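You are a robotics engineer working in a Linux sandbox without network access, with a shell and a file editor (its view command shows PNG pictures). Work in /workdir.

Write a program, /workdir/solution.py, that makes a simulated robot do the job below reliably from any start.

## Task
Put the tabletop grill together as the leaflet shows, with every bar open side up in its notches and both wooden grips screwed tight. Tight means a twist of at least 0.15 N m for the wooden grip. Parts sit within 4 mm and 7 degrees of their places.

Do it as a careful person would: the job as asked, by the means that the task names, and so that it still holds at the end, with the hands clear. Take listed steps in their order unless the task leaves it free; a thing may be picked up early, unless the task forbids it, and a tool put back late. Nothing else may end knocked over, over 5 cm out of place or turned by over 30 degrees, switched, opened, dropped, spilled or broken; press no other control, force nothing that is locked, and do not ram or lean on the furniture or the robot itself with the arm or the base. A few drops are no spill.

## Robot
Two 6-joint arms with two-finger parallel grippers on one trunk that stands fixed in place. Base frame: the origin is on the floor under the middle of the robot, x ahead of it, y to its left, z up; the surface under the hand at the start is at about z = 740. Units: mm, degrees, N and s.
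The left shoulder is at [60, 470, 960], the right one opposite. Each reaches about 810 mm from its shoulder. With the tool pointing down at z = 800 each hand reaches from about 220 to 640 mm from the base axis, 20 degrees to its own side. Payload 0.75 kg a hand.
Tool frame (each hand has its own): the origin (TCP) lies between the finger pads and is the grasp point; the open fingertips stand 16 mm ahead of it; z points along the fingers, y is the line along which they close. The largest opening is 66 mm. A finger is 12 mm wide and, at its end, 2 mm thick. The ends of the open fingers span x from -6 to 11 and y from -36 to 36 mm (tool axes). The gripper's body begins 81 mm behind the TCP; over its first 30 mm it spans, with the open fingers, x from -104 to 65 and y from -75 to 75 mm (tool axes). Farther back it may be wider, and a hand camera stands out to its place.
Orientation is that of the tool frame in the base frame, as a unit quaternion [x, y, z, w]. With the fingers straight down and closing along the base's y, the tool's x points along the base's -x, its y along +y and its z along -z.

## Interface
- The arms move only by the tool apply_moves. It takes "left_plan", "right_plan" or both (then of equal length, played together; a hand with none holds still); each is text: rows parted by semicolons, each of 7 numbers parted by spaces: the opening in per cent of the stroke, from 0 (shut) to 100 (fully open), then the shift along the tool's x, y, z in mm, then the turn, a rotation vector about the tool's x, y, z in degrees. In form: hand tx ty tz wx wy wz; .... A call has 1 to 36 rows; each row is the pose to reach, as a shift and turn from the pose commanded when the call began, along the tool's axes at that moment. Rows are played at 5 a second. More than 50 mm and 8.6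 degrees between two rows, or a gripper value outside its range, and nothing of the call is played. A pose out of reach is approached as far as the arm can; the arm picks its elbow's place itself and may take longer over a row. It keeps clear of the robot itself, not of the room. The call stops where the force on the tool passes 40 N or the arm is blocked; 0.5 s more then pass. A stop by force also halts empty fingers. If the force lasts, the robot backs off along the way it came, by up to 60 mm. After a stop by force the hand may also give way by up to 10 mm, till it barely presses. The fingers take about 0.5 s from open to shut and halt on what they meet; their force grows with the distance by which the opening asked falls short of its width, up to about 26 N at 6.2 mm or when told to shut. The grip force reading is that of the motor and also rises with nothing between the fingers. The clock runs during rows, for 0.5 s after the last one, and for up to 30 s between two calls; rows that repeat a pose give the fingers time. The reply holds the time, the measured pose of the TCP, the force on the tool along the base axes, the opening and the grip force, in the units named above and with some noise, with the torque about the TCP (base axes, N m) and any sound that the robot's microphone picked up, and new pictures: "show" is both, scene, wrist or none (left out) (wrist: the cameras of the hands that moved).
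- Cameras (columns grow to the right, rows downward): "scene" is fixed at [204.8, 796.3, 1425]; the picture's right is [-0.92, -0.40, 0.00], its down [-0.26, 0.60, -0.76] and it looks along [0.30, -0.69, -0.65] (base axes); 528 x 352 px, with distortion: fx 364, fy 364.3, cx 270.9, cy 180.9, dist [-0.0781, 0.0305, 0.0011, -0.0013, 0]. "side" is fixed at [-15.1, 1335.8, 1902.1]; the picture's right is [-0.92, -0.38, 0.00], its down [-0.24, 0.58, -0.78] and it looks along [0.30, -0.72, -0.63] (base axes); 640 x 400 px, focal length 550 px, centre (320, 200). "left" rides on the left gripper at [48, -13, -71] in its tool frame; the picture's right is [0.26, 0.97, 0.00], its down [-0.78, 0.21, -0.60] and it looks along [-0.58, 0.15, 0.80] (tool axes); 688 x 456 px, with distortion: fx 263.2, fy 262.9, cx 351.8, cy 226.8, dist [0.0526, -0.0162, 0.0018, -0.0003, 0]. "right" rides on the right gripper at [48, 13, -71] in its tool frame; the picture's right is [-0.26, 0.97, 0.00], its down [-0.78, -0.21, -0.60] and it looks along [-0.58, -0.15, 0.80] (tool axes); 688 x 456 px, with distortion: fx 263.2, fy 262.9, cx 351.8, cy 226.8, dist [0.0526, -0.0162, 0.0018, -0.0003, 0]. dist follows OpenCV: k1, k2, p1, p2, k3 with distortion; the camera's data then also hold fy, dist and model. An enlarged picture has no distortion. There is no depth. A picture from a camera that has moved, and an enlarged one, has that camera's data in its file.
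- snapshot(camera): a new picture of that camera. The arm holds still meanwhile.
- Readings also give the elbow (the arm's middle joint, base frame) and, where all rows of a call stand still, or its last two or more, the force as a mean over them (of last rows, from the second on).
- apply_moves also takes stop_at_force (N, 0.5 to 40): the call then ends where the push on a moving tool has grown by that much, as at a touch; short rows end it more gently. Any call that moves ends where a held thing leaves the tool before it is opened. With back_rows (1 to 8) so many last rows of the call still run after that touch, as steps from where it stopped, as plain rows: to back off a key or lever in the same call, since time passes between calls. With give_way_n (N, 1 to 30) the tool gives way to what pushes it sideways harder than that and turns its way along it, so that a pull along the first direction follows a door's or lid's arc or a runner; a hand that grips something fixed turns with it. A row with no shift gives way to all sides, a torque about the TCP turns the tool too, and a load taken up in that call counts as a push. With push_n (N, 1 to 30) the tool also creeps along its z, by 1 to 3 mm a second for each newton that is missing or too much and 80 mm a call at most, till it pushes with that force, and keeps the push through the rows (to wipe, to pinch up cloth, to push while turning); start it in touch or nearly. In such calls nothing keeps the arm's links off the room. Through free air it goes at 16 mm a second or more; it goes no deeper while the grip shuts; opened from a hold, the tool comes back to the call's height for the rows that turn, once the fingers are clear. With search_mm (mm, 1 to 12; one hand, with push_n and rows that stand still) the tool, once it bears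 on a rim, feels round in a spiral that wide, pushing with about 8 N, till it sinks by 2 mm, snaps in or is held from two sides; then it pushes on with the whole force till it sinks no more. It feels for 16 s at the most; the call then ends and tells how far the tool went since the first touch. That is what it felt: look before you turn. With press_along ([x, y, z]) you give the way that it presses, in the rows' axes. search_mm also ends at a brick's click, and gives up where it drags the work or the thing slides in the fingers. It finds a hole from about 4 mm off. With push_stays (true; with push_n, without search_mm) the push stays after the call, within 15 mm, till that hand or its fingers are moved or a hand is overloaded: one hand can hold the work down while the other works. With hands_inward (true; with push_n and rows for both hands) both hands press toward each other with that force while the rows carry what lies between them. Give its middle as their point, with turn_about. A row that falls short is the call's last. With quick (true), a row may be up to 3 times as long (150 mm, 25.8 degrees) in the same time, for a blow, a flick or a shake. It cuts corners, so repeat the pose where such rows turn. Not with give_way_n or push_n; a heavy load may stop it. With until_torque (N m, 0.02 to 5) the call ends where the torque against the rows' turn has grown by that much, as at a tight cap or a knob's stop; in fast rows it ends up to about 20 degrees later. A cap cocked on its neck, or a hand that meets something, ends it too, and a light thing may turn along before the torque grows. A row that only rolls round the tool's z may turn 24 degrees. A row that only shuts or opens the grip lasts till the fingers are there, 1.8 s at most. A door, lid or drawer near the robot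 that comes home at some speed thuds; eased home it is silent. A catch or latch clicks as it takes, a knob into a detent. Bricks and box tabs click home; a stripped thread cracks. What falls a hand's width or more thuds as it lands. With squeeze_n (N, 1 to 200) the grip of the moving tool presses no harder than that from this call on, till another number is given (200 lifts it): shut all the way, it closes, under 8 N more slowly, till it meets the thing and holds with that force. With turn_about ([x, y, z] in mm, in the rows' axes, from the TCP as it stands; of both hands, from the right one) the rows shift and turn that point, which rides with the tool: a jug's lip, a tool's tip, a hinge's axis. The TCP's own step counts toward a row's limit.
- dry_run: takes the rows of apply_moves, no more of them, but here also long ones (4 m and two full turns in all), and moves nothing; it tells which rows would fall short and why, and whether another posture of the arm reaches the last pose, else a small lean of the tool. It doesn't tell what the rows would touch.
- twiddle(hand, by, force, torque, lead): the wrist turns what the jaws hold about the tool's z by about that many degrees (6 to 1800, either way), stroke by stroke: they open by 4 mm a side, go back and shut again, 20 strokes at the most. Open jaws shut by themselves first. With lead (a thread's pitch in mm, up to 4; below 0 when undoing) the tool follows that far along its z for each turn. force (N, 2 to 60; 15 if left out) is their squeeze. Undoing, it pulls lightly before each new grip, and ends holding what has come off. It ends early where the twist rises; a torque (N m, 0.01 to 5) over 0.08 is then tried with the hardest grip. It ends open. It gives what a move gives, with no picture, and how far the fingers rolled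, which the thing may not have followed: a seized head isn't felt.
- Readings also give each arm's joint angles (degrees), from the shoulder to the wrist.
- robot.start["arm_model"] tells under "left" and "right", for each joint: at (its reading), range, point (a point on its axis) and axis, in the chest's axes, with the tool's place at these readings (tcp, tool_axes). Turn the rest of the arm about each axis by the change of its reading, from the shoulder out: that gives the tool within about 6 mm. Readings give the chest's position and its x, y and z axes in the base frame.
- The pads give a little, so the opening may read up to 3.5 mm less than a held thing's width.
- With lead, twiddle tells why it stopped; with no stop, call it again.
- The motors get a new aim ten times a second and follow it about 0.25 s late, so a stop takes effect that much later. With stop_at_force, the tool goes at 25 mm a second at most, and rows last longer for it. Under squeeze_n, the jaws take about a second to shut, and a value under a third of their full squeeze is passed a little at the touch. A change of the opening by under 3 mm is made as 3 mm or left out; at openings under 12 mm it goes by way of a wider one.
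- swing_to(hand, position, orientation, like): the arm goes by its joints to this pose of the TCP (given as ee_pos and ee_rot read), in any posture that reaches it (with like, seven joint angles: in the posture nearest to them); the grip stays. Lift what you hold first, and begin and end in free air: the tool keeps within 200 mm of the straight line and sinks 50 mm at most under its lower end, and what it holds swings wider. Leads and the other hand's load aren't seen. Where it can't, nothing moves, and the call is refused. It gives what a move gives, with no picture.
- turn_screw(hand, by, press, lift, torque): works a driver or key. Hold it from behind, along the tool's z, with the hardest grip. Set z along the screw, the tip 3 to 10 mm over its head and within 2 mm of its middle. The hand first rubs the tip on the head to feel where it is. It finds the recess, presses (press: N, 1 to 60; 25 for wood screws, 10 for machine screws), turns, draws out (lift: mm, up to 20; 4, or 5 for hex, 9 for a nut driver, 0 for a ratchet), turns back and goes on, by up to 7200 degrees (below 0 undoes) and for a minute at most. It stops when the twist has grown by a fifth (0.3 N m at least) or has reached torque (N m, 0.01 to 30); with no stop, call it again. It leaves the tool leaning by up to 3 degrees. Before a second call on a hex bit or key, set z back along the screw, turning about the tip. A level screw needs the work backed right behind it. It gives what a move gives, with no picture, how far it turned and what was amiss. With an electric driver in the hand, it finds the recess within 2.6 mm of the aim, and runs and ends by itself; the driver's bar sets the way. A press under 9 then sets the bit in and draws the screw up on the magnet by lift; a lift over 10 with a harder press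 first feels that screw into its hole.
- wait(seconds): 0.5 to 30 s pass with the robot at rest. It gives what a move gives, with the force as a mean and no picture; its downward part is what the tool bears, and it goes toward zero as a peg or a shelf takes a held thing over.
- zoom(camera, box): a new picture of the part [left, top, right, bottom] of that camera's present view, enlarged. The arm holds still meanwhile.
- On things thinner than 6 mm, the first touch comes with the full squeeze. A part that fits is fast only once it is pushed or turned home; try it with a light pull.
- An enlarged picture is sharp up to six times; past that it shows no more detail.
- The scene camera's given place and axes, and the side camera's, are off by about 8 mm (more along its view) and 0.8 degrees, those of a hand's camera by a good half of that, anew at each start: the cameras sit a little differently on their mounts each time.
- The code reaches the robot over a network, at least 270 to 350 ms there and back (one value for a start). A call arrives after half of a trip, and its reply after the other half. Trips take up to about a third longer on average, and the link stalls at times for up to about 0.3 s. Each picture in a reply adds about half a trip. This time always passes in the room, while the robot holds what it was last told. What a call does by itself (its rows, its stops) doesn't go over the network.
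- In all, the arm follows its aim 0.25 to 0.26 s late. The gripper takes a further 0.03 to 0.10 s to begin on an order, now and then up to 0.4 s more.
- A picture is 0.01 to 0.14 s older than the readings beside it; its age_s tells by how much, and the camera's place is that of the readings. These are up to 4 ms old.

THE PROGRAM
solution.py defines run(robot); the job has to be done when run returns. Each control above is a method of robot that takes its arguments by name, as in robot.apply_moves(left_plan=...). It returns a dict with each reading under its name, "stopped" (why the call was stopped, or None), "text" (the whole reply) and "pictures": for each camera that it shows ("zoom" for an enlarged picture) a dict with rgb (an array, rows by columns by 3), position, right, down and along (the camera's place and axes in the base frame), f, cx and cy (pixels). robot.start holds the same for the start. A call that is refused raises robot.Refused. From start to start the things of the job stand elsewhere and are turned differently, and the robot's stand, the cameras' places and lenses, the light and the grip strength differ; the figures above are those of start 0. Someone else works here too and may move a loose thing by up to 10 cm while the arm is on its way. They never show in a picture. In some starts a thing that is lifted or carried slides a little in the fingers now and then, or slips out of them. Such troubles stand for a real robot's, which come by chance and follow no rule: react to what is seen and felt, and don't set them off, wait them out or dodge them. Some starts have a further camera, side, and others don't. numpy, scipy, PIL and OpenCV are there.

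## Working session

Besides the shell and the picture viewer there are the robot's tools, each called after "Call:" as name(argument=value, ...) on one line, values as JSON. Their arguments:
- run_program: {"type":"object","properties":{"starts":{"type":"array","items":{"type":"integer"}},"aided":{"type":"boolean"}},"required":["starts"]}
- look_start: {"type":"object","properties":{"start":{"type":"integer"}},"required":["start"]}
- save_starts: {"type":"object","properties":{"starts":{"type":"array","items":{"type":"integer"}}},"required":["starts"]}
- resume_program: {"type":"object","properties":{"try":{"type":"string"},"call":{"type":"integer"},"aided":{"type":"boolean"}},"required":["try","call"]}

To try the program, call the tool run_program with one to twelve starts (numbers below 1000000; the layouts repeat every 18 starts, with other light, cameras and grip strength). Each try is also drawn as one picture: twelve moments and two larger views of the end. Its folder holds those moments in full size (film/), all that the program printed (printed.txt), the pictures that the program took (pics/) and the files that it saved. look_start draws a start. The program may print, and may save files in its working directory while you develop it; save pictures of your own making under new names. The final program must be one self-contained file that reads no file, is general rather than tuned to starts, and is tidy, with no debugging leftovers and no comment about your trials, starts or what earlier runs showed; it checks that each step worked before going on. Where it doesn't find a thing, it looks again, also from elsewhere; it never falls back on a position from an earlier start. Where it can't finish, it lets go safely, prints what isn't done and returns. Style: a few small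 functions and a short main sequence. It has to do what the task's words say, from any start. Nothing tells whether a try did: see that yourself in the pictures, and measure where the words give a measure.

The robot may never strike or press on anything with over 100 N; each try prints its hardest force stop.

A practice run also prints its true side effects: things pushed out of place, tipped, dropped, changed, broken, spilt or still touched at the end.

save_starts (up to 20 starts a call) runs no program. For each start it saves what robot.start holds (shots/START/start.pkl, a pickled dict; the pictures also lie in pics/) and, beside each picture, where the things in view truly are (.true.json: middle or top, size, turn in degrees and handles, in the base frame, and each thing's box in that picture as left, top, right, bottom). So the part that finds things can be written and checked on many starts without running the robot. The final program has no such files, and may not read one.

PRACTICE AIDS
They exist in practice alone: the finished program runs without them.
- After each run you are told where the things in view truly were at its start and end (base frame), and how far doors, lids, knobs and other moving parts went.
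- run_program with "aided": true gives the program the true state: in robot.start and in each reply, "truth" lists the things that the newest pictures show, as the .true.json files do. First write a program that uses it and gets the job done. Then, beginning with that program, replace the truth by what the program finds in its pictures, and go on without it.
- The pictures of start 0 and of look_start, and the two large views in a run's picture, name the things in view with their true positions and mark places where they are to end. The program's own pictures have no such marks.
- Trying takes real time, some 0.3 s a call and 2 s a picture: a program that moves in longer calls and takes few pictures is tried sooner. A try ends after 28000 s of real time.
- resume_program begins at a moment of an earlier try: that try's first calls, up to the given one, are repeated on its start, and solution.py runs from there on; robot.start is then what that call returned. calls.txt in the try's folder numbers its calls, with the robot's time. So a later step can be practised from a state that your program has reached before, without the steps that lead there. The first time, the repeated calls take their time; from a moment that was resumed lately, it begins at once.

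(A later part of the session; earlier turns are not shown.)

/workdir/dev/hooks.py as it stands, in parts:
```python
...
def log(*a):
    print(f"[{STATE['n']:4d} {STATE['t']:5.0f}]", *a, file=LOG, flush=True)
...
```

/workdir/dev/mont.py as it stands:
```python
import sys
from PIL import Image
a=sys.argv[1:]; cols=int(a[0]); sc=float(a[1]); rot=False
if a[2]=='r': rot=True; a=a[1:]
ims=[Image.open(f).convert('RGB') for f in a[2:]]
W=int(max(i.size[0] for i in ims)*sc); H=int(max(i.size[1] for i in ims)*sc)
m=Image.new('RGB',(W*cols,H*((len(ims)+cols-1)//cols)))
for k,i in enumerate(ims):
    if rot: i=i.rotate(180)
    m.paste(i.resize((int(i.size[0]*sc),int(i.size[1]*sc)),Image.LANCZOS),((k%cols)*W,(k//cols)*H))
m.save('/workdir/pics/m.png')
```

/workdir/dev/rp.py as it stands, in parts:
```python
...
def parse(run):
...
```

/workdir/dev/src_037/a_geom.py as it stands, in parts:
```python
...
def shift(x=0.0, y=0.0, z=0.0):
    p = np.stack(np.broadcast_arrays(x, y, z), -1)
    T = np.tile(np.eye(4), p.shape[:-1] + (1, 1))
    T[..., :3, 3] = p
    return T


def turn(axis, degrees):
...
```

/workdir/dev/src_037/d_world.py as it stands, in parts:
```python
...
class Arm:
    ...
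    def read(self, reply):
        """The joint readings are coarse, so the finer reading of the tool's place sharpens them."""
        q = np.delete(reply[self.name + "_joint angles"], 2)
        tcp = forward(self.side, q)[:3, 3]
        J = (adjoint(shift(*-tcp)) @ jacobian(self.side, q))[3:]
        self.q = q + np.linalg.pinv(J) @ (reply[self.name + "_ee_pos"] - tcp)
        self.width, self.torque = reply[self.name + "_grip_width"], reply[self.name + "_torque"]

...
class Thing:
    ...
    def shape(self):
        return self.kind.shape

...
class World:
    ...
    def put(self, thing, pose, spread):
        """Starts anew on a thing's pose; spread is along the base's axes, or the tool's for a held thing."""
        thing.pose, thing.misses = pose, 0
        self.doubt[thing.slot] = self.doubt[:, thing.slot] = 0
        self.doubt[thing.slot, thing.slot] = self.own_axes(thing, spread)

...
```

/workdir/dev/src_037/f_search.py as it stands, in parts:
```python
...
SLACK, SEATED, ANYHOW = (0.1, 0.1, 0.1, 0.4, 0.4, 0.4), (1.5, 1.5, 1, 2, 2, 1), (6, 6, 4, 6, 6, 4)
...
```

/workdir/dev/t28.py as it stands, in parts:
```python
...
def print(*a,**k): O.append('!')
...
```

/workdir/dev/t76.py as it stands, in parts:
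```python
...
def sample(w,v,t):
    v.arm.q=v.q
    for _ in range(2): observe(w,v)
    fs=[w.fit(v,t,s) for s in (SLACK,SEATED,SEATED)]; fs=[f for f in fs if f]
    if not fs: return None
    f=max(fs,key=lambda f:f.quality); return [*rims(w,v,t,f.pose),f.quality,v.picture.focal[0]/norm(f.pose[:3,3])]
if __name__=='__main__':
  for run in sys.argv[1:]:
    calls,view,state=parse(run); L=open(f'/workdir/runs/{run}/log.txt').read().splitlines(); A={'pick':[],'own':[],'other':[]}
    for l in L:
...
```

```bash
cd /workdir; cat src/i_plan.py; sed -n 1,220p src/d_world.py | grep -n "class Thing" -A42; grep -n "def unhidden" -A16 src/c_vision.py; grep -n "class Picture" -A62 src/c_vision.py
```

```text
# ---------------------------------------------------------------- planning grasps

RELAY_COST = 9
HOVER = shift(z=-75)
FLOORS = TABLE + np.array([0, 8, 17, 50])
Step = collections.namedtuple("Step", "cost arm grasp board place final")


def as_grasped(kind, poses, grasp):
    """The poses and the grasp to go by in taking parts that all lie the same way up. A round part's spin is free.
    A thin wall that lies over is taken at a slant, and the fingers roll it up as they shut."""
    up = poses[0, 2, :3]
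    lean = np.degrees(np.arctan2(up[1], up[2]))
    if kind.spins is ALL_ROUND and up[2] < 0.95:
        return poses @ turn("z", np.degrees(np.arctan2(up[1], up[0]))), grasp
    if grasp.width < 5 and 46 < abs(lean) < 130:
        y, z = (grasp.tool @ shift(4, 0, 16))[1:3, 3]
        wall, depth = shift(0, abs(y) * np.sign(lean), (z + kind.shape.high[2]) / 2), kind.shape.high[2] - z
        opening = round(depth * np.tan(min(44, abs(lean) - 46) * DEG) + grasp.width + 7.5)
        return poses @ wall @ turn("x", 46 * np.sign(lean) - lean) @ inv(wall), grasp._replace(opening=opening)
    return poses, grasp


def tool_costs(arm, tools, opening, relief):
    """How awkward each tool pose is; infinite where it is out of reach or the hand has no room.
    A stretched arm cannot make fine moves."""
    costs = np.full(tools.shape[:-2], np.inf)
    able = tools[tools[..., 2, 2] < -0.55]
    q, lifted, drawn = (arm.joints(T) for T in (able, shift(z=30) @ able, able @ HOVER))
    room = np.min([joint_room(q), joint_room(lifted) + 3, joint_room(drawn) + 3], 0)
    awkward = 8 / (abs(room) + 2) + (np.maximum(0, 52 - q[:, 2]) / 6) ** 2 + 6 * (1 + able[:, 2, 2] + able[:, 2, 1] ** 2)
    costs[tools[..., 2, 2] < -0.55] = np.where(room > 0, awkward, np.inf)
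    for some in batches(np.argwhere(costs < np.inf)):
        hands = carry(tools[tuple(some.T)], hand_points(opening))
        drawn = carry(tools[tuple(some.T)] @ HOVER, hand_points(OPEN)[::8])
        snug = relief.room(hands, 1)
        cramped = 25.0 * (snug < 1.5) + 2 * (relief.room(hands, 3) < 1.5) + (relief.room(hands, 8) < 3)
        costs[tuple(some.T)] += np.where((snug < -0.5) | (relief.room(drawn, 3) < 1.5), np.inf, cramped)
    return costs


def best_tools(arm, kind, poses, grasp, relief):
    """For each pose of a part, the least awkward tool pose for a grasp, and its cost."""
    tools = poses[:, None] @ kind.spins @ grasp.tool
    costs = tool_costs(arm, tools, grasp.opening, relief)
    costs += abs(arm.joints(tools)[..., 5]) / 300
    return tools[np.arange(len(poses)), costs.argmin(1)], costs.min(1)


def grasp_costs(world, thing, poses):
    """The cost of the best grasp on a part at each of these poses."""
    relief = obstacles(world, thing)
    return np.min([grasp.cost + best_tools(arm, thing.kind, *as_grasped(thing.kind, poses, grasp), relief)[1]
                   for arm in world.arms for grasp in thing.kind.grasps], 0)


def level_places(world, kind, stance, relief):
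    """Places with a flat and free floor for a part, away from parts that tip or roll; most lie midway between the arms."""
    count, outline = 4000, ConvexHull(world.table).equations
    x, y, yaw = RANDOM.uniform(230, 650, count), RANDOM.normal(0, 220, count), RANDOM.uniform(0, 360, count)
    poses = lowered(relief, kind.shape, shift(x, y) @ turn("z", yaw) @ stance)
    points = carry(poses, kind.shape.skin[::1 + len(kind.shape.skin) // 60])
    points[..., 2] = points[..., 2].min(1, keepdims=True)
    free = lies_flat(relief, kind.shape, poses) & (relief.room(points, 10) > -1) & (abs(points[:, :1, 2] - FLOORS).min(1) < 1.5)
    for other in world.known():
        if other.kind.spins is ALL_ROUND and not other.holder:
            free &= norm(points[..., :2] - carry(other.pose, other.shape.middle[None])[:, :2], axis=-1).min(1) > 65
    on_table = (points[..., :2] @ outline[:, :2].T + outline[:, 2]).max((1, 2)) < -25
    return poses[free & on_table][:160]


def bridges(world, kind, stance, relief):
    """Places for a long part across the firebox's rim or, if it lies over, across two bars that sit side by side."""
    x, yaw, flip = grid(np.arange(-60, 61, 30), (70, 90, 110), (0, 180))
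    spots = [*shift(x, 17.5, 95) @ turn("z", yaw + flip), *shift(0, [0, 17.5, 35] * 2, 95) @ turn("z", [0, 180] * 3)]
    spots = list(world.box.pose @ spots[:None if kind is NOTCHED_BEARER else len(x)])
    bars = [bar.pose for bar in world.known() if bar.kind is GRILL_BAR and not bar.holder and bar.pose[2, 2] > 0.99]
    for one, other in itertools.combinations(bars if stance[2, 2] < 0.9 else [], 2):
        x, y, z = (inv(one) @ other)[:3, 3]
        if abs(x) < 10 and 50 < abs(y) < 130 and abs(z) < 3:
            level = shift(*one[:3, 3]) @ turn("z", heading(one))
            spots += list(level @ shift([-35, 0, 35] * 2, y / 2, BAR.high[2]) @ turn("z", [90, -90] * 3))
    corners = carry(stance, kind.shape.corners)
    poses = spots @ shift(0, -corners[:, 1].mean(), -corners[:, 2].min()) @ stance
    return poses[relief.room(carry(poses, kind.shape.skin), 3) > -2]


def relay_places(world, thing, relief):
    """Where a part can be set down to be taken anew, in groups of one stance each. A channel that lies on its back is
    set down so far over that it falls on its side; a bearer that lies flat is laid where a finger gets under it."""
    kind = thing.kind
    if kind.spins is ALL_ROUND:
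        groups = [level_places(world, kind, stance, relief) for stance in kind.stances]
    elif kind is GRILL_BAR or kind is NOTCHED_BEARER:
        groups = [np.reshape(free_seats(world, kind), (-1, 4, 4))]
    else:
        groups = [level_places(world, kind, ONE_WAY[0], relief)]
    if kind is GREASE_GUTTER:
        groups.append(bridges(world, kind, ONE_WAY[0], relief))
    if thing.where()[2, 2] < 0.65 and kind is NOTCHED_BEARER:
        groups.append(bridges(world, kind, kind.stances[1], relief))
    elif thing.where()[2, 2] < 0.65 and (kind is GRILL_BAR or kind is GREASE_GUTTER):
        for lift, stance in ((0, kind.stances[1]), (7, turn("x", 125))):
            groups.append(shift(z=lift) @ np.concatenate([places(world, kind, stance, relief) for places in (level_places, bridges)]))
    return [group for group in groups if len(group)]


def step_to(world, cost, arm, grasp, target, final=False):
    """A step whose target goes by the board that bears it."""
    board = next((board for board in world.known() if not board.kind.grasps and board.bears(target)), world.box)
    return Step(cost, arm, grasp, board, inv(board.pose) @ target, final)


def route(world, thing, goal, ahead=False):
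    """The first step of the cheapest way to bring a part to its goal, with up to three relays. After failures other ways
    get a chance. A part that is made ready ahead of its turn has to wait beside the firebox."""
    kind, relief = thing.kind, obstacles(world, thing)
    ways = [(arm, grasp) for arm in world.arms for grasp in kind.grasps]
    if thing.holder:
        ways.append((thing.holder, thing.grasp._replace(tool=inv(thing.pose))))

    def putting(poses):
        return np.array([best_tools(arm, kind, poses, grasp, relief)[1] for arm, grasp in ways])

    def taking(poses):
        return own[:, None] + [best_tools(arm, kind, *as_grasped(kind, poses, grasp), relief)[1] for arm, grasp in ways]

    own = np.array([grasp.cost for _, grasp in ways]) + 2 * thing.failures * RANDOM.random(len(ways))
    last_leg = putting(goal[None])[:, 0]
    if kind is WOODEN_GRIP:
        last_leg += [0 if grasp.tool[2, 2] < -0.99 else np.inf for _, grasp in ways]
    begin = np.r_[np.full(len(ways) - 1, np.inf), 0] if thing.holder else taking(thing.pose[None])[:, 0]
    direct = last_leg + (np.inf if ahead and (thing.holder or world.box.bears(thing.pose)) else 0)
    onward, targets = direct, np.array([goal] * len(ways))
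    groups = relay_places(world, thing, relief) if (begin + direct).min() > RELAY_COST + 3 and begin.min() < np.inf else []
    if groups:
        places, puts = np.concatenate(groups), [putting(group) for group in groups]
        takes = np.hstack([own[:, None] + costs if kind.spins is ALL_ROUND or group[0, 2, 2] > 0.9 else taking(group)
                           for group, costs in zip(groups, puts)])
        rest = (takes + last_leg[:, None]).min(0) + np.where(ahead & world.box.bears(places), np.inf, 0)
        for _ in range(3):
            by_relay = np.hstack(puts) + rest + RELAY_COST
            rest = np.minimum(rest, (takes + by_relay.min(1, keepdims=True)).min(0))
        onward = np.minimum(direct, by_relay.min(1))
        targets[onward < direct] = places[by_relay.argmin(1)][onward < direct]
    best = (begin + onward).argmin()
    arm, grasp = ways[best]
    target = best_tools(arm, kind, targets[[best]], grasp, relief)[0][0] @ inv(grasp.tool)
    return step_to(world, (begin + onward)[best], arm, grasp, target, onward[best] == direct[best])


72:class Thing:
73-    """pose is in the base frame, in the tool's axes while an arm holds the thing, and None while it is lost.
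74-    tight counts how often in a row a grip was felt to be tight."""
75-
76-    def __init__(self, kind):
77-        self.kind, self.pose, self.holder, self.grasp, self.slot, self.tight = kind, None, None, None, None, 0
78-        self.last, self.source, self.failures, self.misses = (450, 0), None, 0, 0
79-
80-    @property
81-    def shape(self):
82-        return self.kind.shape
83-
84-    def where(self):
85-        return self.holder.tool() @ self.pose if self.holder else self.pose
86-
87-    def bears(self, poses):
88-        return (abs(inv(self.pose) @ poses)[..., :2, 3] < self.shape.high[:2]).all(-1)
89-
90-    def lose(self):
91-        if self.pose is not None:
92-            self.last = tuple(self.where()[:2, 3])
93-        if self.holder:
94-            self.holder.held = None
95-        self.pose, self.holder, self.tight = None, None, 0
96-
97-
98-View = collections.namedtuple("View", "picture arm q width")
99-
100-
101-def camera_of(view):
102-    return view.arm.tool(view.q) @ view.arm.lens()
103-
104-
105-class World:
106-    """A Kalman filter over the errors of both arms and the poses of all things."""
107-
108-    def __init__(self, robot, arms, things):
109-        self.robot, self.arms, self.things, self.barriers, self.table = robot, arms, things, [], None
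110-        self.box, self.board, self.rack = things[:3]
111-        self.tries = collections.Counter()
112-        ends = np.cumsum([18] * len(arms) + [6] * len(things))
113-        for member, first, end in zip(arms + things, [0, *ends], ends):
114-            member.slot = slice(first, end)
77:def unhidden(picture, points, screens):
78-    """Indices of the points that the picture shows; screens are (shape, pose, margin) that may hide them."""
79-    shown = np.flatnonzero(picture.shows(points))
80-    for screen, place, margin in screens:
81-        own, eye = carry(inv(place), points[shown]), inv(place)[:3, 3]
82-        near = np.flatnonzero(norm(np.cross(unit(own - eye), screen.middle - eye), axis=1) < screen.radius + margin)
83-        if len(near):
84-            shown = np.delete(shown, near[screen.hides(own[near], eye, margin)])
85-    return shown
86-
87-
88-def visible(picture, shape, pose, screens):
89-    shown = shape.seen_from(inv(pose)[:3, 3])
90-    return shown[unhidden(picture, carry(pose, shape.points[shown]), screens)]
91-
92-
93-def sweep(picture, shape, shown, pose, doubt):
3:class Picture:
4-    """A hand camera's picture without distortion or colour cast. Poses given to it are in the camera's axes."""
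5-
6-    def __init__(self, data, cast=0):
7-        rgb, size = data["rgb"], data["rgb"].shape[1::-1]
8-        lens = np.array([[data["f"], 0, data["cx"]], [0, data.get("fy", data["f"]), data["cy"]], [0, 0, 1]])
9-        if "dist" in data:
10-            straight = cv2.getOptimalNewCameraMatrix(lens, np.array(data["dist"]), size, 0)[0]
11-            rgb, lens = cv2.undistort(rgb, lens, np.array(data["dist"]), None, straight), straight
12-        self.rgb, self.size, self.focal, self.centre = rgb, np.array(size), lens.diagonal()[:2], lens[:2, 2]
13-        self.log, self.blind = cv2.GaussianBlur(np.log(rgb.astype(np.float32) + 20) - cast, (0, 0), 0.8), 0
14-
15-    def project(self, points):
16-        return self.focal * points[..., :2] / np.maximum(points[..., 2:], 1) + self.centre
17-
18-    def shows(self, points, border=4):
19-        pixels = self.project(points)
20-        return (points[..., 2] > 20) & (pixels > border).all(-1) & (pixels < self.size - 1 - border).all(-1)
21-
22-    def at(self, image, pixels, border=cv2.BORDER_CONSTANT):
23-        """Reads an image at a table of pixels."""
24-        parts = np.array_split(pixels.astype(np.float32), 1 + len(pixels) // 30000)
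25-        return np.concatenate([cv2.remap(image, part, None, cv2.INTER_LINEAR, borderMode=border) for part in parts])
26-
27-    def normals(self, points, along):
28-        tangent = unit(self.project(points + 0.1 * along) - self.project(points))
29-        return tangent[..., ::-1] * (-1, 1)
30-
31-    @functools.lru_cache(24)
32-    def field(self, blur):
33-        """How clearly an edge runs through each pixel, as a vector at twice the angle of its normal."""
34-        if blur:
35-            return cv2.GaussianBlur(self.field(0), (0, 0), blur)
36-        gx, gy = (cv2.Sobel(self.log, cv2.CV_32F, *order) / 4 for order in ((1, 0), (0, 1)))
37-        doubled = np.dstack([(gx * gx - gy * gy).sum(2), (2 * gx * gy).sum(2)]) * (1 - self.blind)
38-        return unit(doubled) * np.clip((np.sqrt(norm(doubled, axis=2, keepdims=True)) - 0.03) / 0.2, 0, 1)
39-
40-    def without(self, pixels):
41-        """A copy that is blind to the edges at these pixels."""
42-        picture, mask = copy.copy(self), np.zeros(self.size[::-1], np.uint8)
43-        mask[tuple(np.round(pixels).astype(int).clip(0, self.size - 1).T[::-1])] = 1
44-        picture.blind = cv2.dilate(mask, np.ones((5, 5), np.uint8))[..., None]
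45-        return picture
46-
47-    def rate(self, pixels, normals, blur):
48-        """For each row of pixels, how well the picture's edges agree with the given normals."""
49-        doubled = np.stack([normals[..., 0] ** 2 - normals[..., 1] ** 2, 2 * normals.prod(-1)], -1)
50-        return (self.at(self.field(blur), pixels) * doubled.astype(np.float32)).sum(-1).mean(-1)
51-
52-    def tint(self, points, weights):
53-        """How well the colours at each row of points suit a thing, from -1 to 1."""
54-        colours = self.at(self.log, self.project(points))
55-        return (np.clip(colours @ weights[:3] + weights[3], -1, 1) * self.shows(points)).mean(-1)
56-
57-    def nearest_edges(self, pixels, normals, reach):
58-        """How far along its normal each pixel's nearest edge lies, and how clear it is (0 to 1)."""
59-        steps = np.arange(-reach - 2, reach + 3)
60-        across = pixels[:, None] + normals[:, None] * steps[:, None]
61-        profile = np.mean([self.at(self.log, across + t * normals[:, None, ::-1] * (1, -1), cv2.BORDER_REPLICATE)
62-                           for t in (-3, -1.5, 0, 1.5, 3)], 0)
63-        slope = norm(profile[:, 2:] - profile[:, :-2], axis=2)
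64-        peaks = (slope[:, 1:-1] >= slope[:, :-2]) & (slope[:, 1:-1] > slope[:, 2:])
65-        best = (np.minimum(slope[:, 1:-1], 0.3) * peaks * np.exp(-2 * (steps[2:-2] / reach) ** 2)).argmax(1)
```

```bash
cd /workdir; grep -av "    move\|    nudge\|  see \|  roll \|    held\|  hunt" runs/037_start179/log.txt | awk -F'[][ ]+' '$2>=590 && $2<=800' | cut -c1-190
```

```text
[ 590  1195] insert bar14 c=[355.2 109.6 863.8] yaw=-4.4 tilt=0.4 seat4 [ 0.37  0.16  0.28 -1.14  0.04 17.18]
[ 599  1206] inserted 0.3 bar14 [-0.17  0.17  0.17  0.43  0.09  0.26]
[ 599  1206] let_go c=[356.8 109.6 846.9] yaw=-4.5 tilt=0.2 seat4 [-0.17  0.17  0.17  0.43  0.09  0.26]
[ 606  1214] relocated bar14 c=[356.4 109.8 845.9] yaw=-4.6 tilt=0.2 seat4 [ 0.24 -0.06  0.02  0.07  0.27 -0.72]
[ 606  1214] PUT bar14 c=[356.4 109.8 845.9] yaw=-4.6 tilt=0.2 seat4 [ 0.24 -0.06  0.02  0.07  0.27 -0.72]
[ 606  1214] route bar8 5.2 left [ 0.  8.  0. 15.  0. -9.] goal
[ 606  1214] route bar9 3.2 left [ 0.  8.  0. 15.  0. -9.] goal
[ 606  1214] route bar11 5.2 left [ 0.  8.  0. 15.  0. -9.] goal
[ 606  1214] route bar13 4.7 left [ 0. -0.  0.  0.  0. -8.] goal
[ 606  1214] pick bar9 c=[397.9 480.4 763.2] yaw=13.1 tilt=0.7
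[ 615  1232] picked w 15.2 [ 0.   -0.1   0.   -0.88  0.   -0.77]
[ 615  1232] lower bar9
[ 622  1246] insert bar9 c=[358.4 139.4 866.5] yaw=-4.9 tilt=0.2 seat3 [ 0.08  0.21 -0.28 -0.31 -0.02 19.89]
[ 628  1253] inserted 0.3 bar9 [-0.18 -0.17 -0.07  0.12  0.1   0.27]
[ 628  1253] let_go c=[358.8 139.5 846.9] yaw=-4.7 tilt=0.3 seat3 [-0.18 -0.17 -0.07  0.12  0.1   0.27]
[ 635  1262] relocated bar9 c=[358.7 139.4 846.1] yaw=-4.6 tilt=0.4 seat3 [-0.34 -0.03  0.07  0.09 -0.01 -0.49]
[ 635  1262] PUT bar9 c=[358.7 139.4 846.1] yaw=-4.6 tilt=0.4 seat3 [-0.34 -0.03  0.07  0.09 -0.01 -0.49]
[ 635  1262] route bar8 2.7 left [ 0. -0.  0.  0.  0. -8.] goal
[ 635  1262] route bar11 4.7 left [ 0. -0.  0.  0.  0. -8.] goal
[ 635  1262] route bar13 2.7 left [ 0. -0.  0.  0.  0. -8.] goal
[ 635  1262] pick bar8 c=[404.8 450.6 759.9] yaw=12.7 tilt=0.5
[ 647  1282] picked w 15.5 [ 0.    1.18  0.   -0.1   0.   -1.16]
[ 647  1282] lower bar8
[ 648  1286] STOPPED apply_moves stopped in row 11 (left hand): the held thing left the tool; the commanded pose is now the measured one
[ 648  1286]   text apply_moves ['stopped in row 11 (left hand): the held thing left the tool; the commanded pose is now the measured one']
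[ 648  1286] TROUBLE stopped in row 11 (left hand): the held thing left the tool; the commanded pose is now the measured one
[ 655  1302] FIND bar8 (np.float64(417.6024354648644), np.float64(392.61491057543816))
[ 658  1305] route bar8 3.9 left [  0.  -0.   0. -15.   0.  -9.] goal
[ 658  1305] route bar11 5.0 left [  0.  -0.   0. -15.   0.  -9.] goal
[ 658  1305] route bar13 3.0 left [  0.  -0.   0. -15.   0.  -9.] goal
[ 658  1305] pick bar8 c=[405.2 450.1 761.1] yaw=13.5 tilt=1.2
[ 667  1322] picked w 16.8 [ 0.    0.35  0.    0.58  0.   -0.99]
[ 667  1322] lower bar8
[ 678  1347] insert bar8 c=[358.  168.8 869. ] yaw=-4.3 tilt=1.1 seat2 [ 1.06 -0.19  0.32 -2.95 -0.62 22.39]
[ 690  1360] inserted 2.2 bar8 [ 0.3   0.07  0.12 -0.62  1.48  2.17]
[ 690  1360] let_go c=[360.5 170.8 848.8] yaw=-4.5 tilt=0.3 seat2 [ 0.3   0.07  0.12 -0.62  1.48  2.17]
[ 697  1369] relocated bar8 c=[361.2 172.6 847.4] yaw=-5.0 tilt=0.5 seat2 [ 0.41 -0.35 -0.37  0.01  3.49  0.75]
[ 697  1369] PUT bar8 c=[361.2 172.6 847.4] yaw=-5.0 tilt=0.5 seat2 [ 0.41 -0.35 -0.37  0.01  3.49  0.75]
[ 697  1369] route bar11 8.7 left [  0.  -0.   0.   0.   7. -10.] goal
[ 697  1369] route bar13 9.1 left [  0.  -0.   0.   0.  -7. -10.] goal
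[ 697  1369] pick bar11 c=[411.5 421.  760.3] yaw=12.9 tilt=0.1
[ 708  1388] picked w 3.0 [ 0.   -0.13  0.   -0.4   0.   -1.3 ]
[ 708  1388] lower bar11
[ 722  1414] insert bar11 c=[360.  199.3 865.9] yaw=-4.5 tilt=0.6 seat1 [ 0.58  0.15  0.08 -3.43  0.05 19.31]
[ 731  1425] inserted 0.3 bar11 [ 0.06 -0.32 -0.18  1.09 -0.31  0.29]
[ 731  1425] let_go c=[364.4 198.6 846.9] yaw=-4.8 tilt=0.4 seat1 [ 0.06 -0.32 -0.18  1.09 -0.31  0.29]
[ 738  1434] relocated bar11 c=[364.7 199.5 845.7] yaw=-4.3 tilt=0.1 seat1 [ 0.1  -0.01  0.29  1.34  0.57 -0.92]
[ 738  1434] PUT bar11 c=[364.7 199.5 845.7] yaw=-4.3 tilt=0.1 seat1 [ 0.1  -0.01  0.29  1.34  0.57 -0.92]
[ 738  1434] route bar13 2.0 left [ 0. -0.  0. 15.  0. -8.] goal
[ 738  1434] pick bar13 c=[417.8 392.4 762.3] yaw=12.8 tilt=0.3
[ 748  1450] picked w 15.2 [ 0.    0.16  0.    0.16  0.   -2.42]
[ 748  1450] lower bar13
[ 754  1464] insert bar13 c=[364.1 229.5 864.8] yaw=-4.2 tilt=0.4 seat0 [ 0.43  0.03  0.41 -1.66  0.55 18.22]
[ 762  1474] inserted -0.5 bar13 [ 0.14 -0.39 -0.09  0.61  0.53 -0.53]
[ 762  1474] let_go c=[366.3 229.4 846.1] yaw=-4.7 tilt=0.4 seat0 [ 0.14 -0.39 -0.09  0.61  0.53 -0.53]
[ 769  1482] relocated bar13 c=[366.2 229.2 845.3] yaw=-4.6 tilt=5.3 seat0 [-5.3  -0.12 -0.01  0.45 -0.28 -1.34]
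[ 769  1482] PUT bar13 c=[366.2 229.2 845.3] yaw=-4.6 tilt=5.3 seat0 [-5.3  -0.12 -0.01  0.45 -0.28 -1.34]
[ 769  1482] INSPECT
[ 775  1494] route grip15 0.7 left [  0.  -0.   0.   4.   0. -37.] goal
[ 775  1494] route grip16 0.6 right [  0.  -0.   0.   4.   0. -37.] goal
[ 775  1494] pick grip16 c=[ 311.4 -166.9  773.8] yaw=77.2 tilt=0.6
[ 784  1508] picked w 26.1 [ 0.    0.01  0.   -0.42  0.   -1.71]
[ 784  1508] lower grip16
[ 790  1519] insert grip16 c=[325.3 -27.1 801.3] yaw=85.4 tilt=0.9 seat1 [ 0.57 -0.72 -0.03 -0.18  2.57 17.21]
[ 798  1528] inserted 5.3 grip16 [ 0.23  0.03 -0.04 -0.26 -0.41  5.32]
```

```bash
cd /workdir; ls shots | tr '\n' ' '; ls runs | tail -42 | tr '\n' ' '; grep -a "^\[ 66[7-9]\|^\[ 67[0-8]" runs/037_start179/log.txt | cut -c1-220 | head -40; sed -n 114,220p src/d_world.py
```

```text
0 1 10 108 11 111 112 114 115 117 12 122 123 13 14 15 16 162 163 164 166 168 17 170 173 175 177 178 179 183 187 19 190 194 2 21 27 3 30 34 36 38 39 4 40 41 42 43 44 46 49 5 50 51 53 54 57 6 60 63 64 68 69 7 71 72 73 75 77 8 81 82 85 87 9 033_start128 033_start129 033_start130 033_start132 033_start133 033_start135 033_start139 033_start140 033_start141 034_start128 035_start145 035_start147 035_start149 035_start151 035_start152 035_start154 035_start155 035_start156 035_start160 035_start161 036_start162 036_start165 036_start166 036_start167 036_start168 036_start169 036_start171 036_start172 036_start174 036_start176 037_start163 037_start164 037_start170 037_start173 037_start175 037_start177 037_start178 037_start179 037_start183 037_start187 037_start190 037_start194 [ 667  1322] picked w 16.8 [ 0.    0.35  0.    0.58  0.   -0.99]
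[ 667  1322] lower bar8
[ 669  1329]     move left 17 err [-1.31 -0.73  1.1 ] 0.22 dq [ 0.14 -0.18  0.05  0.11  0.11  0.3 ] F [0.7, -0.3, 3.8] w 16.8
[ 671  1331]   see 671 left f275 firebox0:51/0.96/0.4 rack2:102/0.76/0.5 pan3:151/0.72/0.2 bearer6:38/0.98/0.2 bar8:225/0.67/1.8 bar9:95/0.84/0.1 bar10!:61/0.54/0.5 bar11:153/0.88/0.4 bar12:101/0.64/0.4 bar13:362/0.82/0.
[ 671  1331]     held bar8 [-0.08 -0.78 -0.05  2.14 -0.61 -2.13] c=[358.2 168.  869.3] yaw=-4.4 tilt=1.1 seat2 [-0.02 -1.07  0.23 -2.52 -1.55 22.61] sd [0.71 1.31 0.28 2.23 0.28 1.21]
[ 673  1340]     move right 15 err [-1.19 -0.12 -3.83] 0.51 dq [ 0.17  0.29  0.12 -0.3   0.12  0.56] F [-4.2, -9.5, -0.9] w 66.0
[ 675  1341]   see 675 right f627 firebox0:115/0.72/0.2 rack2:106/0.87/0.4 pan3:130/0.90/0.1 gutter5:103/0.77/0.1 bearer6:85/0.88/0.1 bearer7:36/0.92/0.1 bar8!:409/0.52/2.2 bar9:465/0.67/0.7 bar10!:86/0.48/0.3 bar11:114/
[ 675  1341]     held bar8 [-0.08 -0.78 -0.05  2.14 -0.6  -2.13] c=[357.6 168.9 867. ] yaw=-4.5 tilt=1.0 seat2 [ 0.22 -0.91  0.17 -3.27 -0.63 20.4 ] sd [0.71 1.31 0.28 2.23 0.28 1.21]
[ 675  1341]   see 671 left f275 bar8:219/0.71/2.3
[ 675  1341]     held bar8 [-0.23 -0.79 -0.1   4.27 -0.83 -2.8 ] c=[355.4 168.9 867.7] yaw=-4.4 tilt=1.0 seat2 [ 0.36 -0.92  0.23 -5.4  -0.82 21.06] sd [1.01 1.46 0.28 2.87 0.28 1.28]
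[ 675  1341]   see 675 right f627 bar8!:410/0.52/2.6
[ 675  1341]     held bar8 [-0.23 -0.79 -0.1   4.27 -0.83 -2.8 ] c=[355.4 168.9 867.7] yaw=-4.4 tilt=1.0 seat2 [ 0.36 -0.92  0.23 -5.4  -0.82 21.06] sd [1.01 1.46 0.28 2.87 0.28 1.28]
[ 676  1345]     move right 3 err [-1.23  1.55 -5.7 ] 0.62 dq [ 0.19  0.68 -0.1  -0.05 -0.05  0.44] F [5.2, 12.1, -0.4] w 66.0
[ 678  1347]   see 678 right f599 firebox0:152/0.62/0.3 rack2:122/0.81/0.3 pan3:78/0.85/0.1 gutter5:123/0.95/0.1 bearer6:59/0.84/0.1 bearer7:33/0.87/0.1 bar8:416/0.61/3.8 bar9:404/0.88/0.6 bar11:163/0.99/0.1 bar12:226/0.
[ 678  1347]     held bar8 [-0.91 -0.12 -0.2   1.03 -1.   -4.42] c=[358.  168.8 869. ] yaw=-4.3 tilt=1.1 seat2 [ 1.06 -0.19  0.32 -2.95 -0.62 22.39] sd [0.65 0.21 0.26 0.49 0.24 0.41]
[ 678  1347] insert bar8 c=[358.  168.8 869. ] yaw=-4.3 tilt=1.1 seat2 [ 1.06 -0.19  0.32 -2.95 -0.62 22.39]
            member.slot = slice(first, end)
        self.doubt = np.eye(ends[-1])
        for arm in arms:
            self.doubt[arm.slot, arm.slot] = arm.first_doubt()

    def known(self, *but):
        return [thing for thing in self.things if thing.pose is not None and thing not in but]

    def riders(self, board):
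        """The parts that stand on a board, or in the firebox."""
        parts = [thing for thing in self.known() if thing.kind.grasps and not thing.holder and not board.kind.grasps]
        return [part for part in parts if board.bears(part.pose)]

    def other(self, arm):
        return self.arms[arm is self.arms[0]]

    def save(self):
        return self.doubt.copy(), [arm.errors.copy() for arm in self.arms], [thing.pose for thing in self.things]

    def restore(self, saved):
        self.doubt = saved[0].copy()
        for arm, errors in zip(self.arms, saved[1]):
            arm.errors = errors.copy()
        for thing, pose in zip(self.things, saved[2]):
            thing.pose = pose

    def put(self, thing, pose, spread):
        """Starts anew on a thing's pose; spread is along the base's axes, or the tool's for a held thing."""
        thing.pose, thing.misses = pose, 0
        self.doubt[thing.slot] = self.doubt[:, thing.slot] = 0
        self.doubt[thing.slot, thing.slot] = self.own_axes(thing, spread)

    def loosen(self, thing, spread):
        """Allows that a thing has moved, together with what stands on it."""
        G = np.zeros((len(self.doubt), 6))
        for other in [thing] + self.riders(thing):
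            G[other.slot] = adjoint(inv(other.pose) @ thing.pose)
        self.doubt += G @ self.own_axes(thing, spread) @ G.T

    def drift(self, arm, travelled):
        """An arm's errors are not quite the same in another posture."""
        joints = slice(arm.slot.start, arm.slot.start + 6)
        self.doubt[joints, joints] += variance([0.03, 0.04, 0.04, 0.1, 0.1, 0.1]) * min(1, travelled.max() / 40)

    def own_axes(self, thing, spread):
        middle = carry(thing.pose, thing.shape.middle[None])[0]
        A = adjoint(inv(thing.pose) @ shift(*middle))
        return A @ variance(spread) @ A.T

    def relative(self, view, thing):
        """A thing's pose in a view, and how it depends on all unknowns."""
        camera, G = camera_of(view), np.zeros((6, len(self.doubt)))
        place = view.arm.tool(view.q) @ thing.pose if thing.holder is view.arm else thing.where()
        A = adjoint(inv(place))
        G[:, thing.slot] = np.eye(6)
        G[:, view.arm.slot][:, 12:] = -A @ adjoint(camera)
        if thing.holder is not view.arm:
            G[:, view.arm.slot] -= A @ view.arm.tool_slopes(view.q)
            if thing.holder:
                G[:, thing.holder.slot] += A @ thing.holder.tool_slopes(thing.holder.q)
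        return inv(camera) @ place, G

    def screens(self, view, *but):
        """Whatever may stand between the camera and a thing."""
        back = inv(camera_of(view))
        hands = [(gripper_shape(round(view.width), 2), inv(view.arm.lens()), 1.0)]
        hands += [(gripper_shape(round(arm.width)), back @ arm.tool(), 3.0) for arm in self.arms if arm is not view.arm]
        return hands + [(other.shape, back @ other.where(), -0.3) for other in self.known(*but)]

    def fit(self, view, thing, spread):
        pose, G = self.relative(view, thing)
        doubt = G @ self.doubt @ G.T + self.own_axes(thing, spread)
        return align(view.picture, thing.shape, pose, doubt, self.screens(view, thing))

    def learn(self, view, thing, fit, spread=None):
        """Takes a fit in. One that contradicts what was known shows that the thing has moved by up to spread."""
        H, noise, total = fit.information, self.own_axes(thing, (0.05, 0.05, 0.05, 0.2, 0.2, 0.2)), 0
        pose, G = self.relative(view, thing)
        gap = step_of(inv(pose) @ fit.pose)
        if spread and gap @ solve(np.eye(6) + H @ (G @ self.doubt @ G.T + noise), H @ gap) > 20:
            self.loosen(thing, spread)
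        for _ in range(3):
            gain = self.doubt @ G.T @ inv(np.eye(6) + H @ (G @ self.doubt @ G.T + noise))
            change = gain @ (fit.pull + H @ (gap + (G * total).sum(1))) - total
            total = total + change
            for arm in self.arms:
                arm.errors += change[arm.slot]
            for other in self.known():
                other.pose = other.pose @ frame(change[other.slot])
            shrink = gain @ H @ G @ self.doubt
            pose, G = self.relative(view, thing)
            gap = step_of(inv(pose) @ fit.pose)
        self.doubt -= (shrink + shrink.T) / 2

    def learn_mount(self, arm, pictures):
        """The fingers alone stay sharp in the mean of an arm's pictures."""
        picture = copy.copy(pictures[0])
        picture.log = np.log(np.mean([np.exp(p.log) for p in pictures], 0))
        mount = slice(arm.slot.start + 12, arm.slot.stop)
        A = adjoint(arm.mount)
        fit = max((align(picture, FINGERS, inv(arm.mount @ shift(z=z)), A @ self.doubt[mount, mount] @ A.T)
                   for z in (-8, 0, 8)), key=lambda fit: fit.quality)
        arm.errors[12:] = step_of(inv(fit.pose @ arm.mount))
        self.doubt[mount, mount] = variance((0.25, 0.25, 0.25, 0.35, 0.35, 0.4))
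        return fit.quality > 0.65
```

```bash
cd /workdir; cat > dev/t77.py <<'EOF'
src=open('/workdir/dev/t76.py').read().split("if __name__")[0]; exec(src)
for run in sys.argv[1:]:
    calls,view,state=parse(run); L=open(f'/workdir/runs/{run}/log.txt').read().splitlines(); out=[]; width=15; want=None
    for l in L:
        m=re.match(r'\[\s*(\d+)\s+\d+\] picked w (\S+)',l)
        if m: width=float(m[2])
        m=re.match(r'\[\s*(\d+)\s+\d+\] lower bar(\d+)',l)
        if m: want=int(m[2])
        m=re.match(r'\[\s*(\d+)\s+\d+\]\s+held bar(\d+) .*c=\[(.*?)\] yaw=(\S+) tilt=(\S+)',l)
        if m and want==int(m[2]):
            want=None
            if float(m[5])>10: continue
            n=int(m[1]); w=state(n); t=w.things[int(m[2])]
            w.put(t,shift(*map(float,m[3].split()))@turn('z',float(m[4]))@shift(*-t.shape.middle),SEATED)
            v=view(n)._replace(width=width); s=sample(w,v,t)
            out.append(f"{n}(w{width:.0f}):{s[0]:.2f}/{s[1]:.2f}" if s else f"{n}:-")
    print(run,' '.join(out),flush=True)
EOF
(timeout 550 python3 dev/t77.py 037_start179 037_start163 037_start164 037_start170 037_start173 037_start175 > /tmp/a.txt 2>&1 &) ; timeout 550 python3 dev/t77.py 037_start177 037_start178 037_start183 037_start187 037_start190 037_start194 036_start162 036_start166 036_start168; sleep 5; cat /tmp/a.txt
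```

```text
037_start177 375(w15):0.77/0.64 409(w15):0.79/0.55 440(w15):0.57/0.47 469(w15):0.64/0.51 502(w15):0.61/0.46 535(w15):0.63/0.52 567(w15):0.61/0.51
037_start178 361(w15):0.53/0.47 391(w15):0.42/0.57 424(w15):0.64/0.51 456(w15):0.50/0.43 488(w15):0.67/0.40 518(w15):0.55/0.58 547(w15):0.55/0.57 578(w15):0.57/0.53
037_start183 521(w15):0.71/0.56 558(w15):0.66/0.49 594(w15):0.64/0.49 625(w15):0.65/0.46 658(w15):0.63/0.46 693(w15):0.66/0.45 727(w15):0.68/0.46
037_start187 493(w15):0.78/0.57 526(w15):0.71/0.53 562(w15):0.74/0.59 594(w16):0.73/0.52 632(w15):0.84/0.48 675(w15):0.68/0.60 713(w16):0.62/0.53 750(w16):0.72/0.62
037_start190 430(w15):0.56/0.37 462(w15):0.54/0.36 493(w15):0.56/0.37 524(w15):0.53/0.33 557(w15):0.52/0.34 589(w15):0.60/0.35 622(w15):0.61/0.35
037_start194 416(w15):0.50/0.51 449(w15):0.41/0.58 484(w15):0.44/0.54 520(w15):0.35/0.57 561(w15):0.50/0.52 595(w15):0.40/0.58 631(w15):0.42/0.53 666(w15):0.39/0.59 700(w15):0.47/0.68 735(w15):0.75/0.32 768(w15):0.45/0.60
036_start162 468(w15):0.60/0.47 503(w15):0.60/0.45 536(w15):0.57/0.46 567(w15):0.50/0.47 604(w15):0.51/0.50 635(w15):0.49/0.51 671(w15):0.42/0.53
036_start166 449(w15):0.31/0.53 481(w15):0.29/0.69 512(w15):0.35/0.48 545(w15):0.25/0.75 581(w15):0.75/0.21 610(w15):0.35/0.52 641(w15):0.36/0.51 675(w15):0.34/0.52 705(w15):0.34/0.57
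036_start168 431(w15):0.80/0.25 462(w15):0.27/0.76 492(w15):0.76/0.24 528(w15):0.20/0.79 562(w15):0.77/0.25 595(w15):-0.23/0.72 626(w15):0.77/0.27 664(w15):0.29/0.74 698(w15):0.43/0.56 732(w15):0.77/0.24 765(w15):0.78/0.26
037_start179 523(w15):0.52/0.45 558(w15):0.51/0.42 587(w15):0.52/0.44 619(w15):0.20/0.01 671(w17):-0.16/0.12 712(w3):0.51/0.46 751(w15):0.53/0.43
037_start163 351(w15):0.57/0.57 390(w15):0.53/0.50 423(w15):0.58/0.61 456(w15):0.39/0.45 494(w16):0.62/0.60 529(w15):0.52/0.43 566(w2):0.59/0.69 598(w15):0.54/0.55 637(w15):0.61/0.55 672(w15):0.54/0.48
037_start164 381(w15):0.42/0.55 412(w15):0.51/0.49 469(w1):0.44/0.44 498(w15):0.50/0.51 532(w15):0.48/0.47 564(w15):0.49/0.39 598(w15):0.47/0.35
037_start170 407(w15):0.52/0.48 439(w15):0.53/0.40 472(w15):0.59/0.41 507(w15):0.50/0.46 535(w15):0.54/0.42 567(w15):0.54/0.42 598(w15):0.55/0.43 635(w15):0.45/0.43
037_start173 295(w15):0.46/0.41 327(w15):0.41/0.41 362(w15):0.33/0.50 396(w15):0.56/0.45 430(w15):0.59/0.43 465(w15):0.47/0.51 501(w15):0.49/0.47 534(w15):0.44/0.43
037_start175 382(w15):0.64/0.40 419(w15):0.41/0.65 454(w15):0.46/0.53 487(w15):0.39/0.52 521(w15):0.64/0.46 557(w15):0.34/0.56 589(w15):0.44/0.57 624(w15):0.40/0.54 657(w15):0.60/0.38 689(w15):0.65/0.41 722(w15):0.46/0.54
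```

```bash
cd /workdir; cat > dev/t78.py <<'EOF'
src=open('/workdir/dev/t76.py').read().split("if __name__")[0]; exec(src)
for run in sys.argv[1:]:
  try:
    calls,view,state=parse(run)
  except Exception as e: continue
  L=open(f'/workdir/runs/{run}/log.txt').read().splitlines(); out=[]; width=15; want=None
  for l in L:
        m=re.match(r'\[\s*(\d+)\s+\d+\] picked w (\S+)',l)
        if m: width=float(m[2])
        m=re.match(r'\[\s*(\d+)\s+\d+\] pick bar(\d+) c=\[(.*?)\] yaw=(\S+) tilt=(\S+)',l)
        if m and float(m[5])>30:
            n=int(m[1]); c=next(c for c in calls if c>n); w=state(n); t=w.things[int(m[2])]
            w.put(t,shift(*map(float,m[3].split()))@turn('z',float(m[4]))@shift(*-t.shape.middle),SEATED)
            s=sample(w,view(c),t); out.append(f"hover{c}(t{m[5]}):{s[0]:.2f}/{s[1]:.2f}" if s else f"{c}:-")
        m=re.match(r'\[\s*(\d+)\s+\d+\] lower bar(\d+)',l)
        if m: want=int(m[2])
        m=re.match(r'\[\s*(\d+)\s+\d+\]\s+held bar(\d+) .*c=\[(.*?)\] yaw=(\S+) tilt=(\S+)',l)
        if m and want==int(m[2]):
            want=None
            if float(m[5])<30: continue
            n=int(m[1]); w=state(n); t=w.things[int(m[2])]
            w.put(t,shift(*map(float,m[3].split()))@turn('z',float(m[4]))@shift(*-t.shape.middle),SEATED)
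            v=view(n)._replace(width=width); s=sample(w,v,t)
            out.append(f"{n}(w{width:.0f} t{m[5]}):{s[0]:.2f}/{s[1]:.2f}" if s else f"{n}:-")
  if out: print(run,' '.join(out),flush=True)
EOF
R=$(grep -al "pick bar.*tilt=\([4-9][0-9]\|1[0-9][0-9]\)\." runs/0[23]*/log.txt | cut -d/ -f2); echo $R; timeout 560 python3 dev/t78.py $R 2>&1 | tail -30
```

```text
020_start42 023_start63 025_start73 025_start75 025_start81 025_start87 027_start93 027_start99 029_start93 030_start112 030_start117 030_start123 033_start135 033_start139 033_start141 035_start154 036_start171 037_start164
030_start112 hover457(t127.8):-0.29/0.12
030_start117 hover824(t60.2):0.14/-0.21
030_start123 hover620(t61.2):0.22/-0.05 630(w17 t61.2):0.43/-0.21 hover648(t60.9):0.01/-0.32
037_start164 hover460(t56.6):0.35/0.67
```

```bash
cd /workdir; python3 dev/mont.py 3 1 runs/036_start168/v0595.jpg runs/037_start179/v0619.jpg runs/037_start179/v0671.jpg; ls pics/m.png
```

```text
pics/m.png
```

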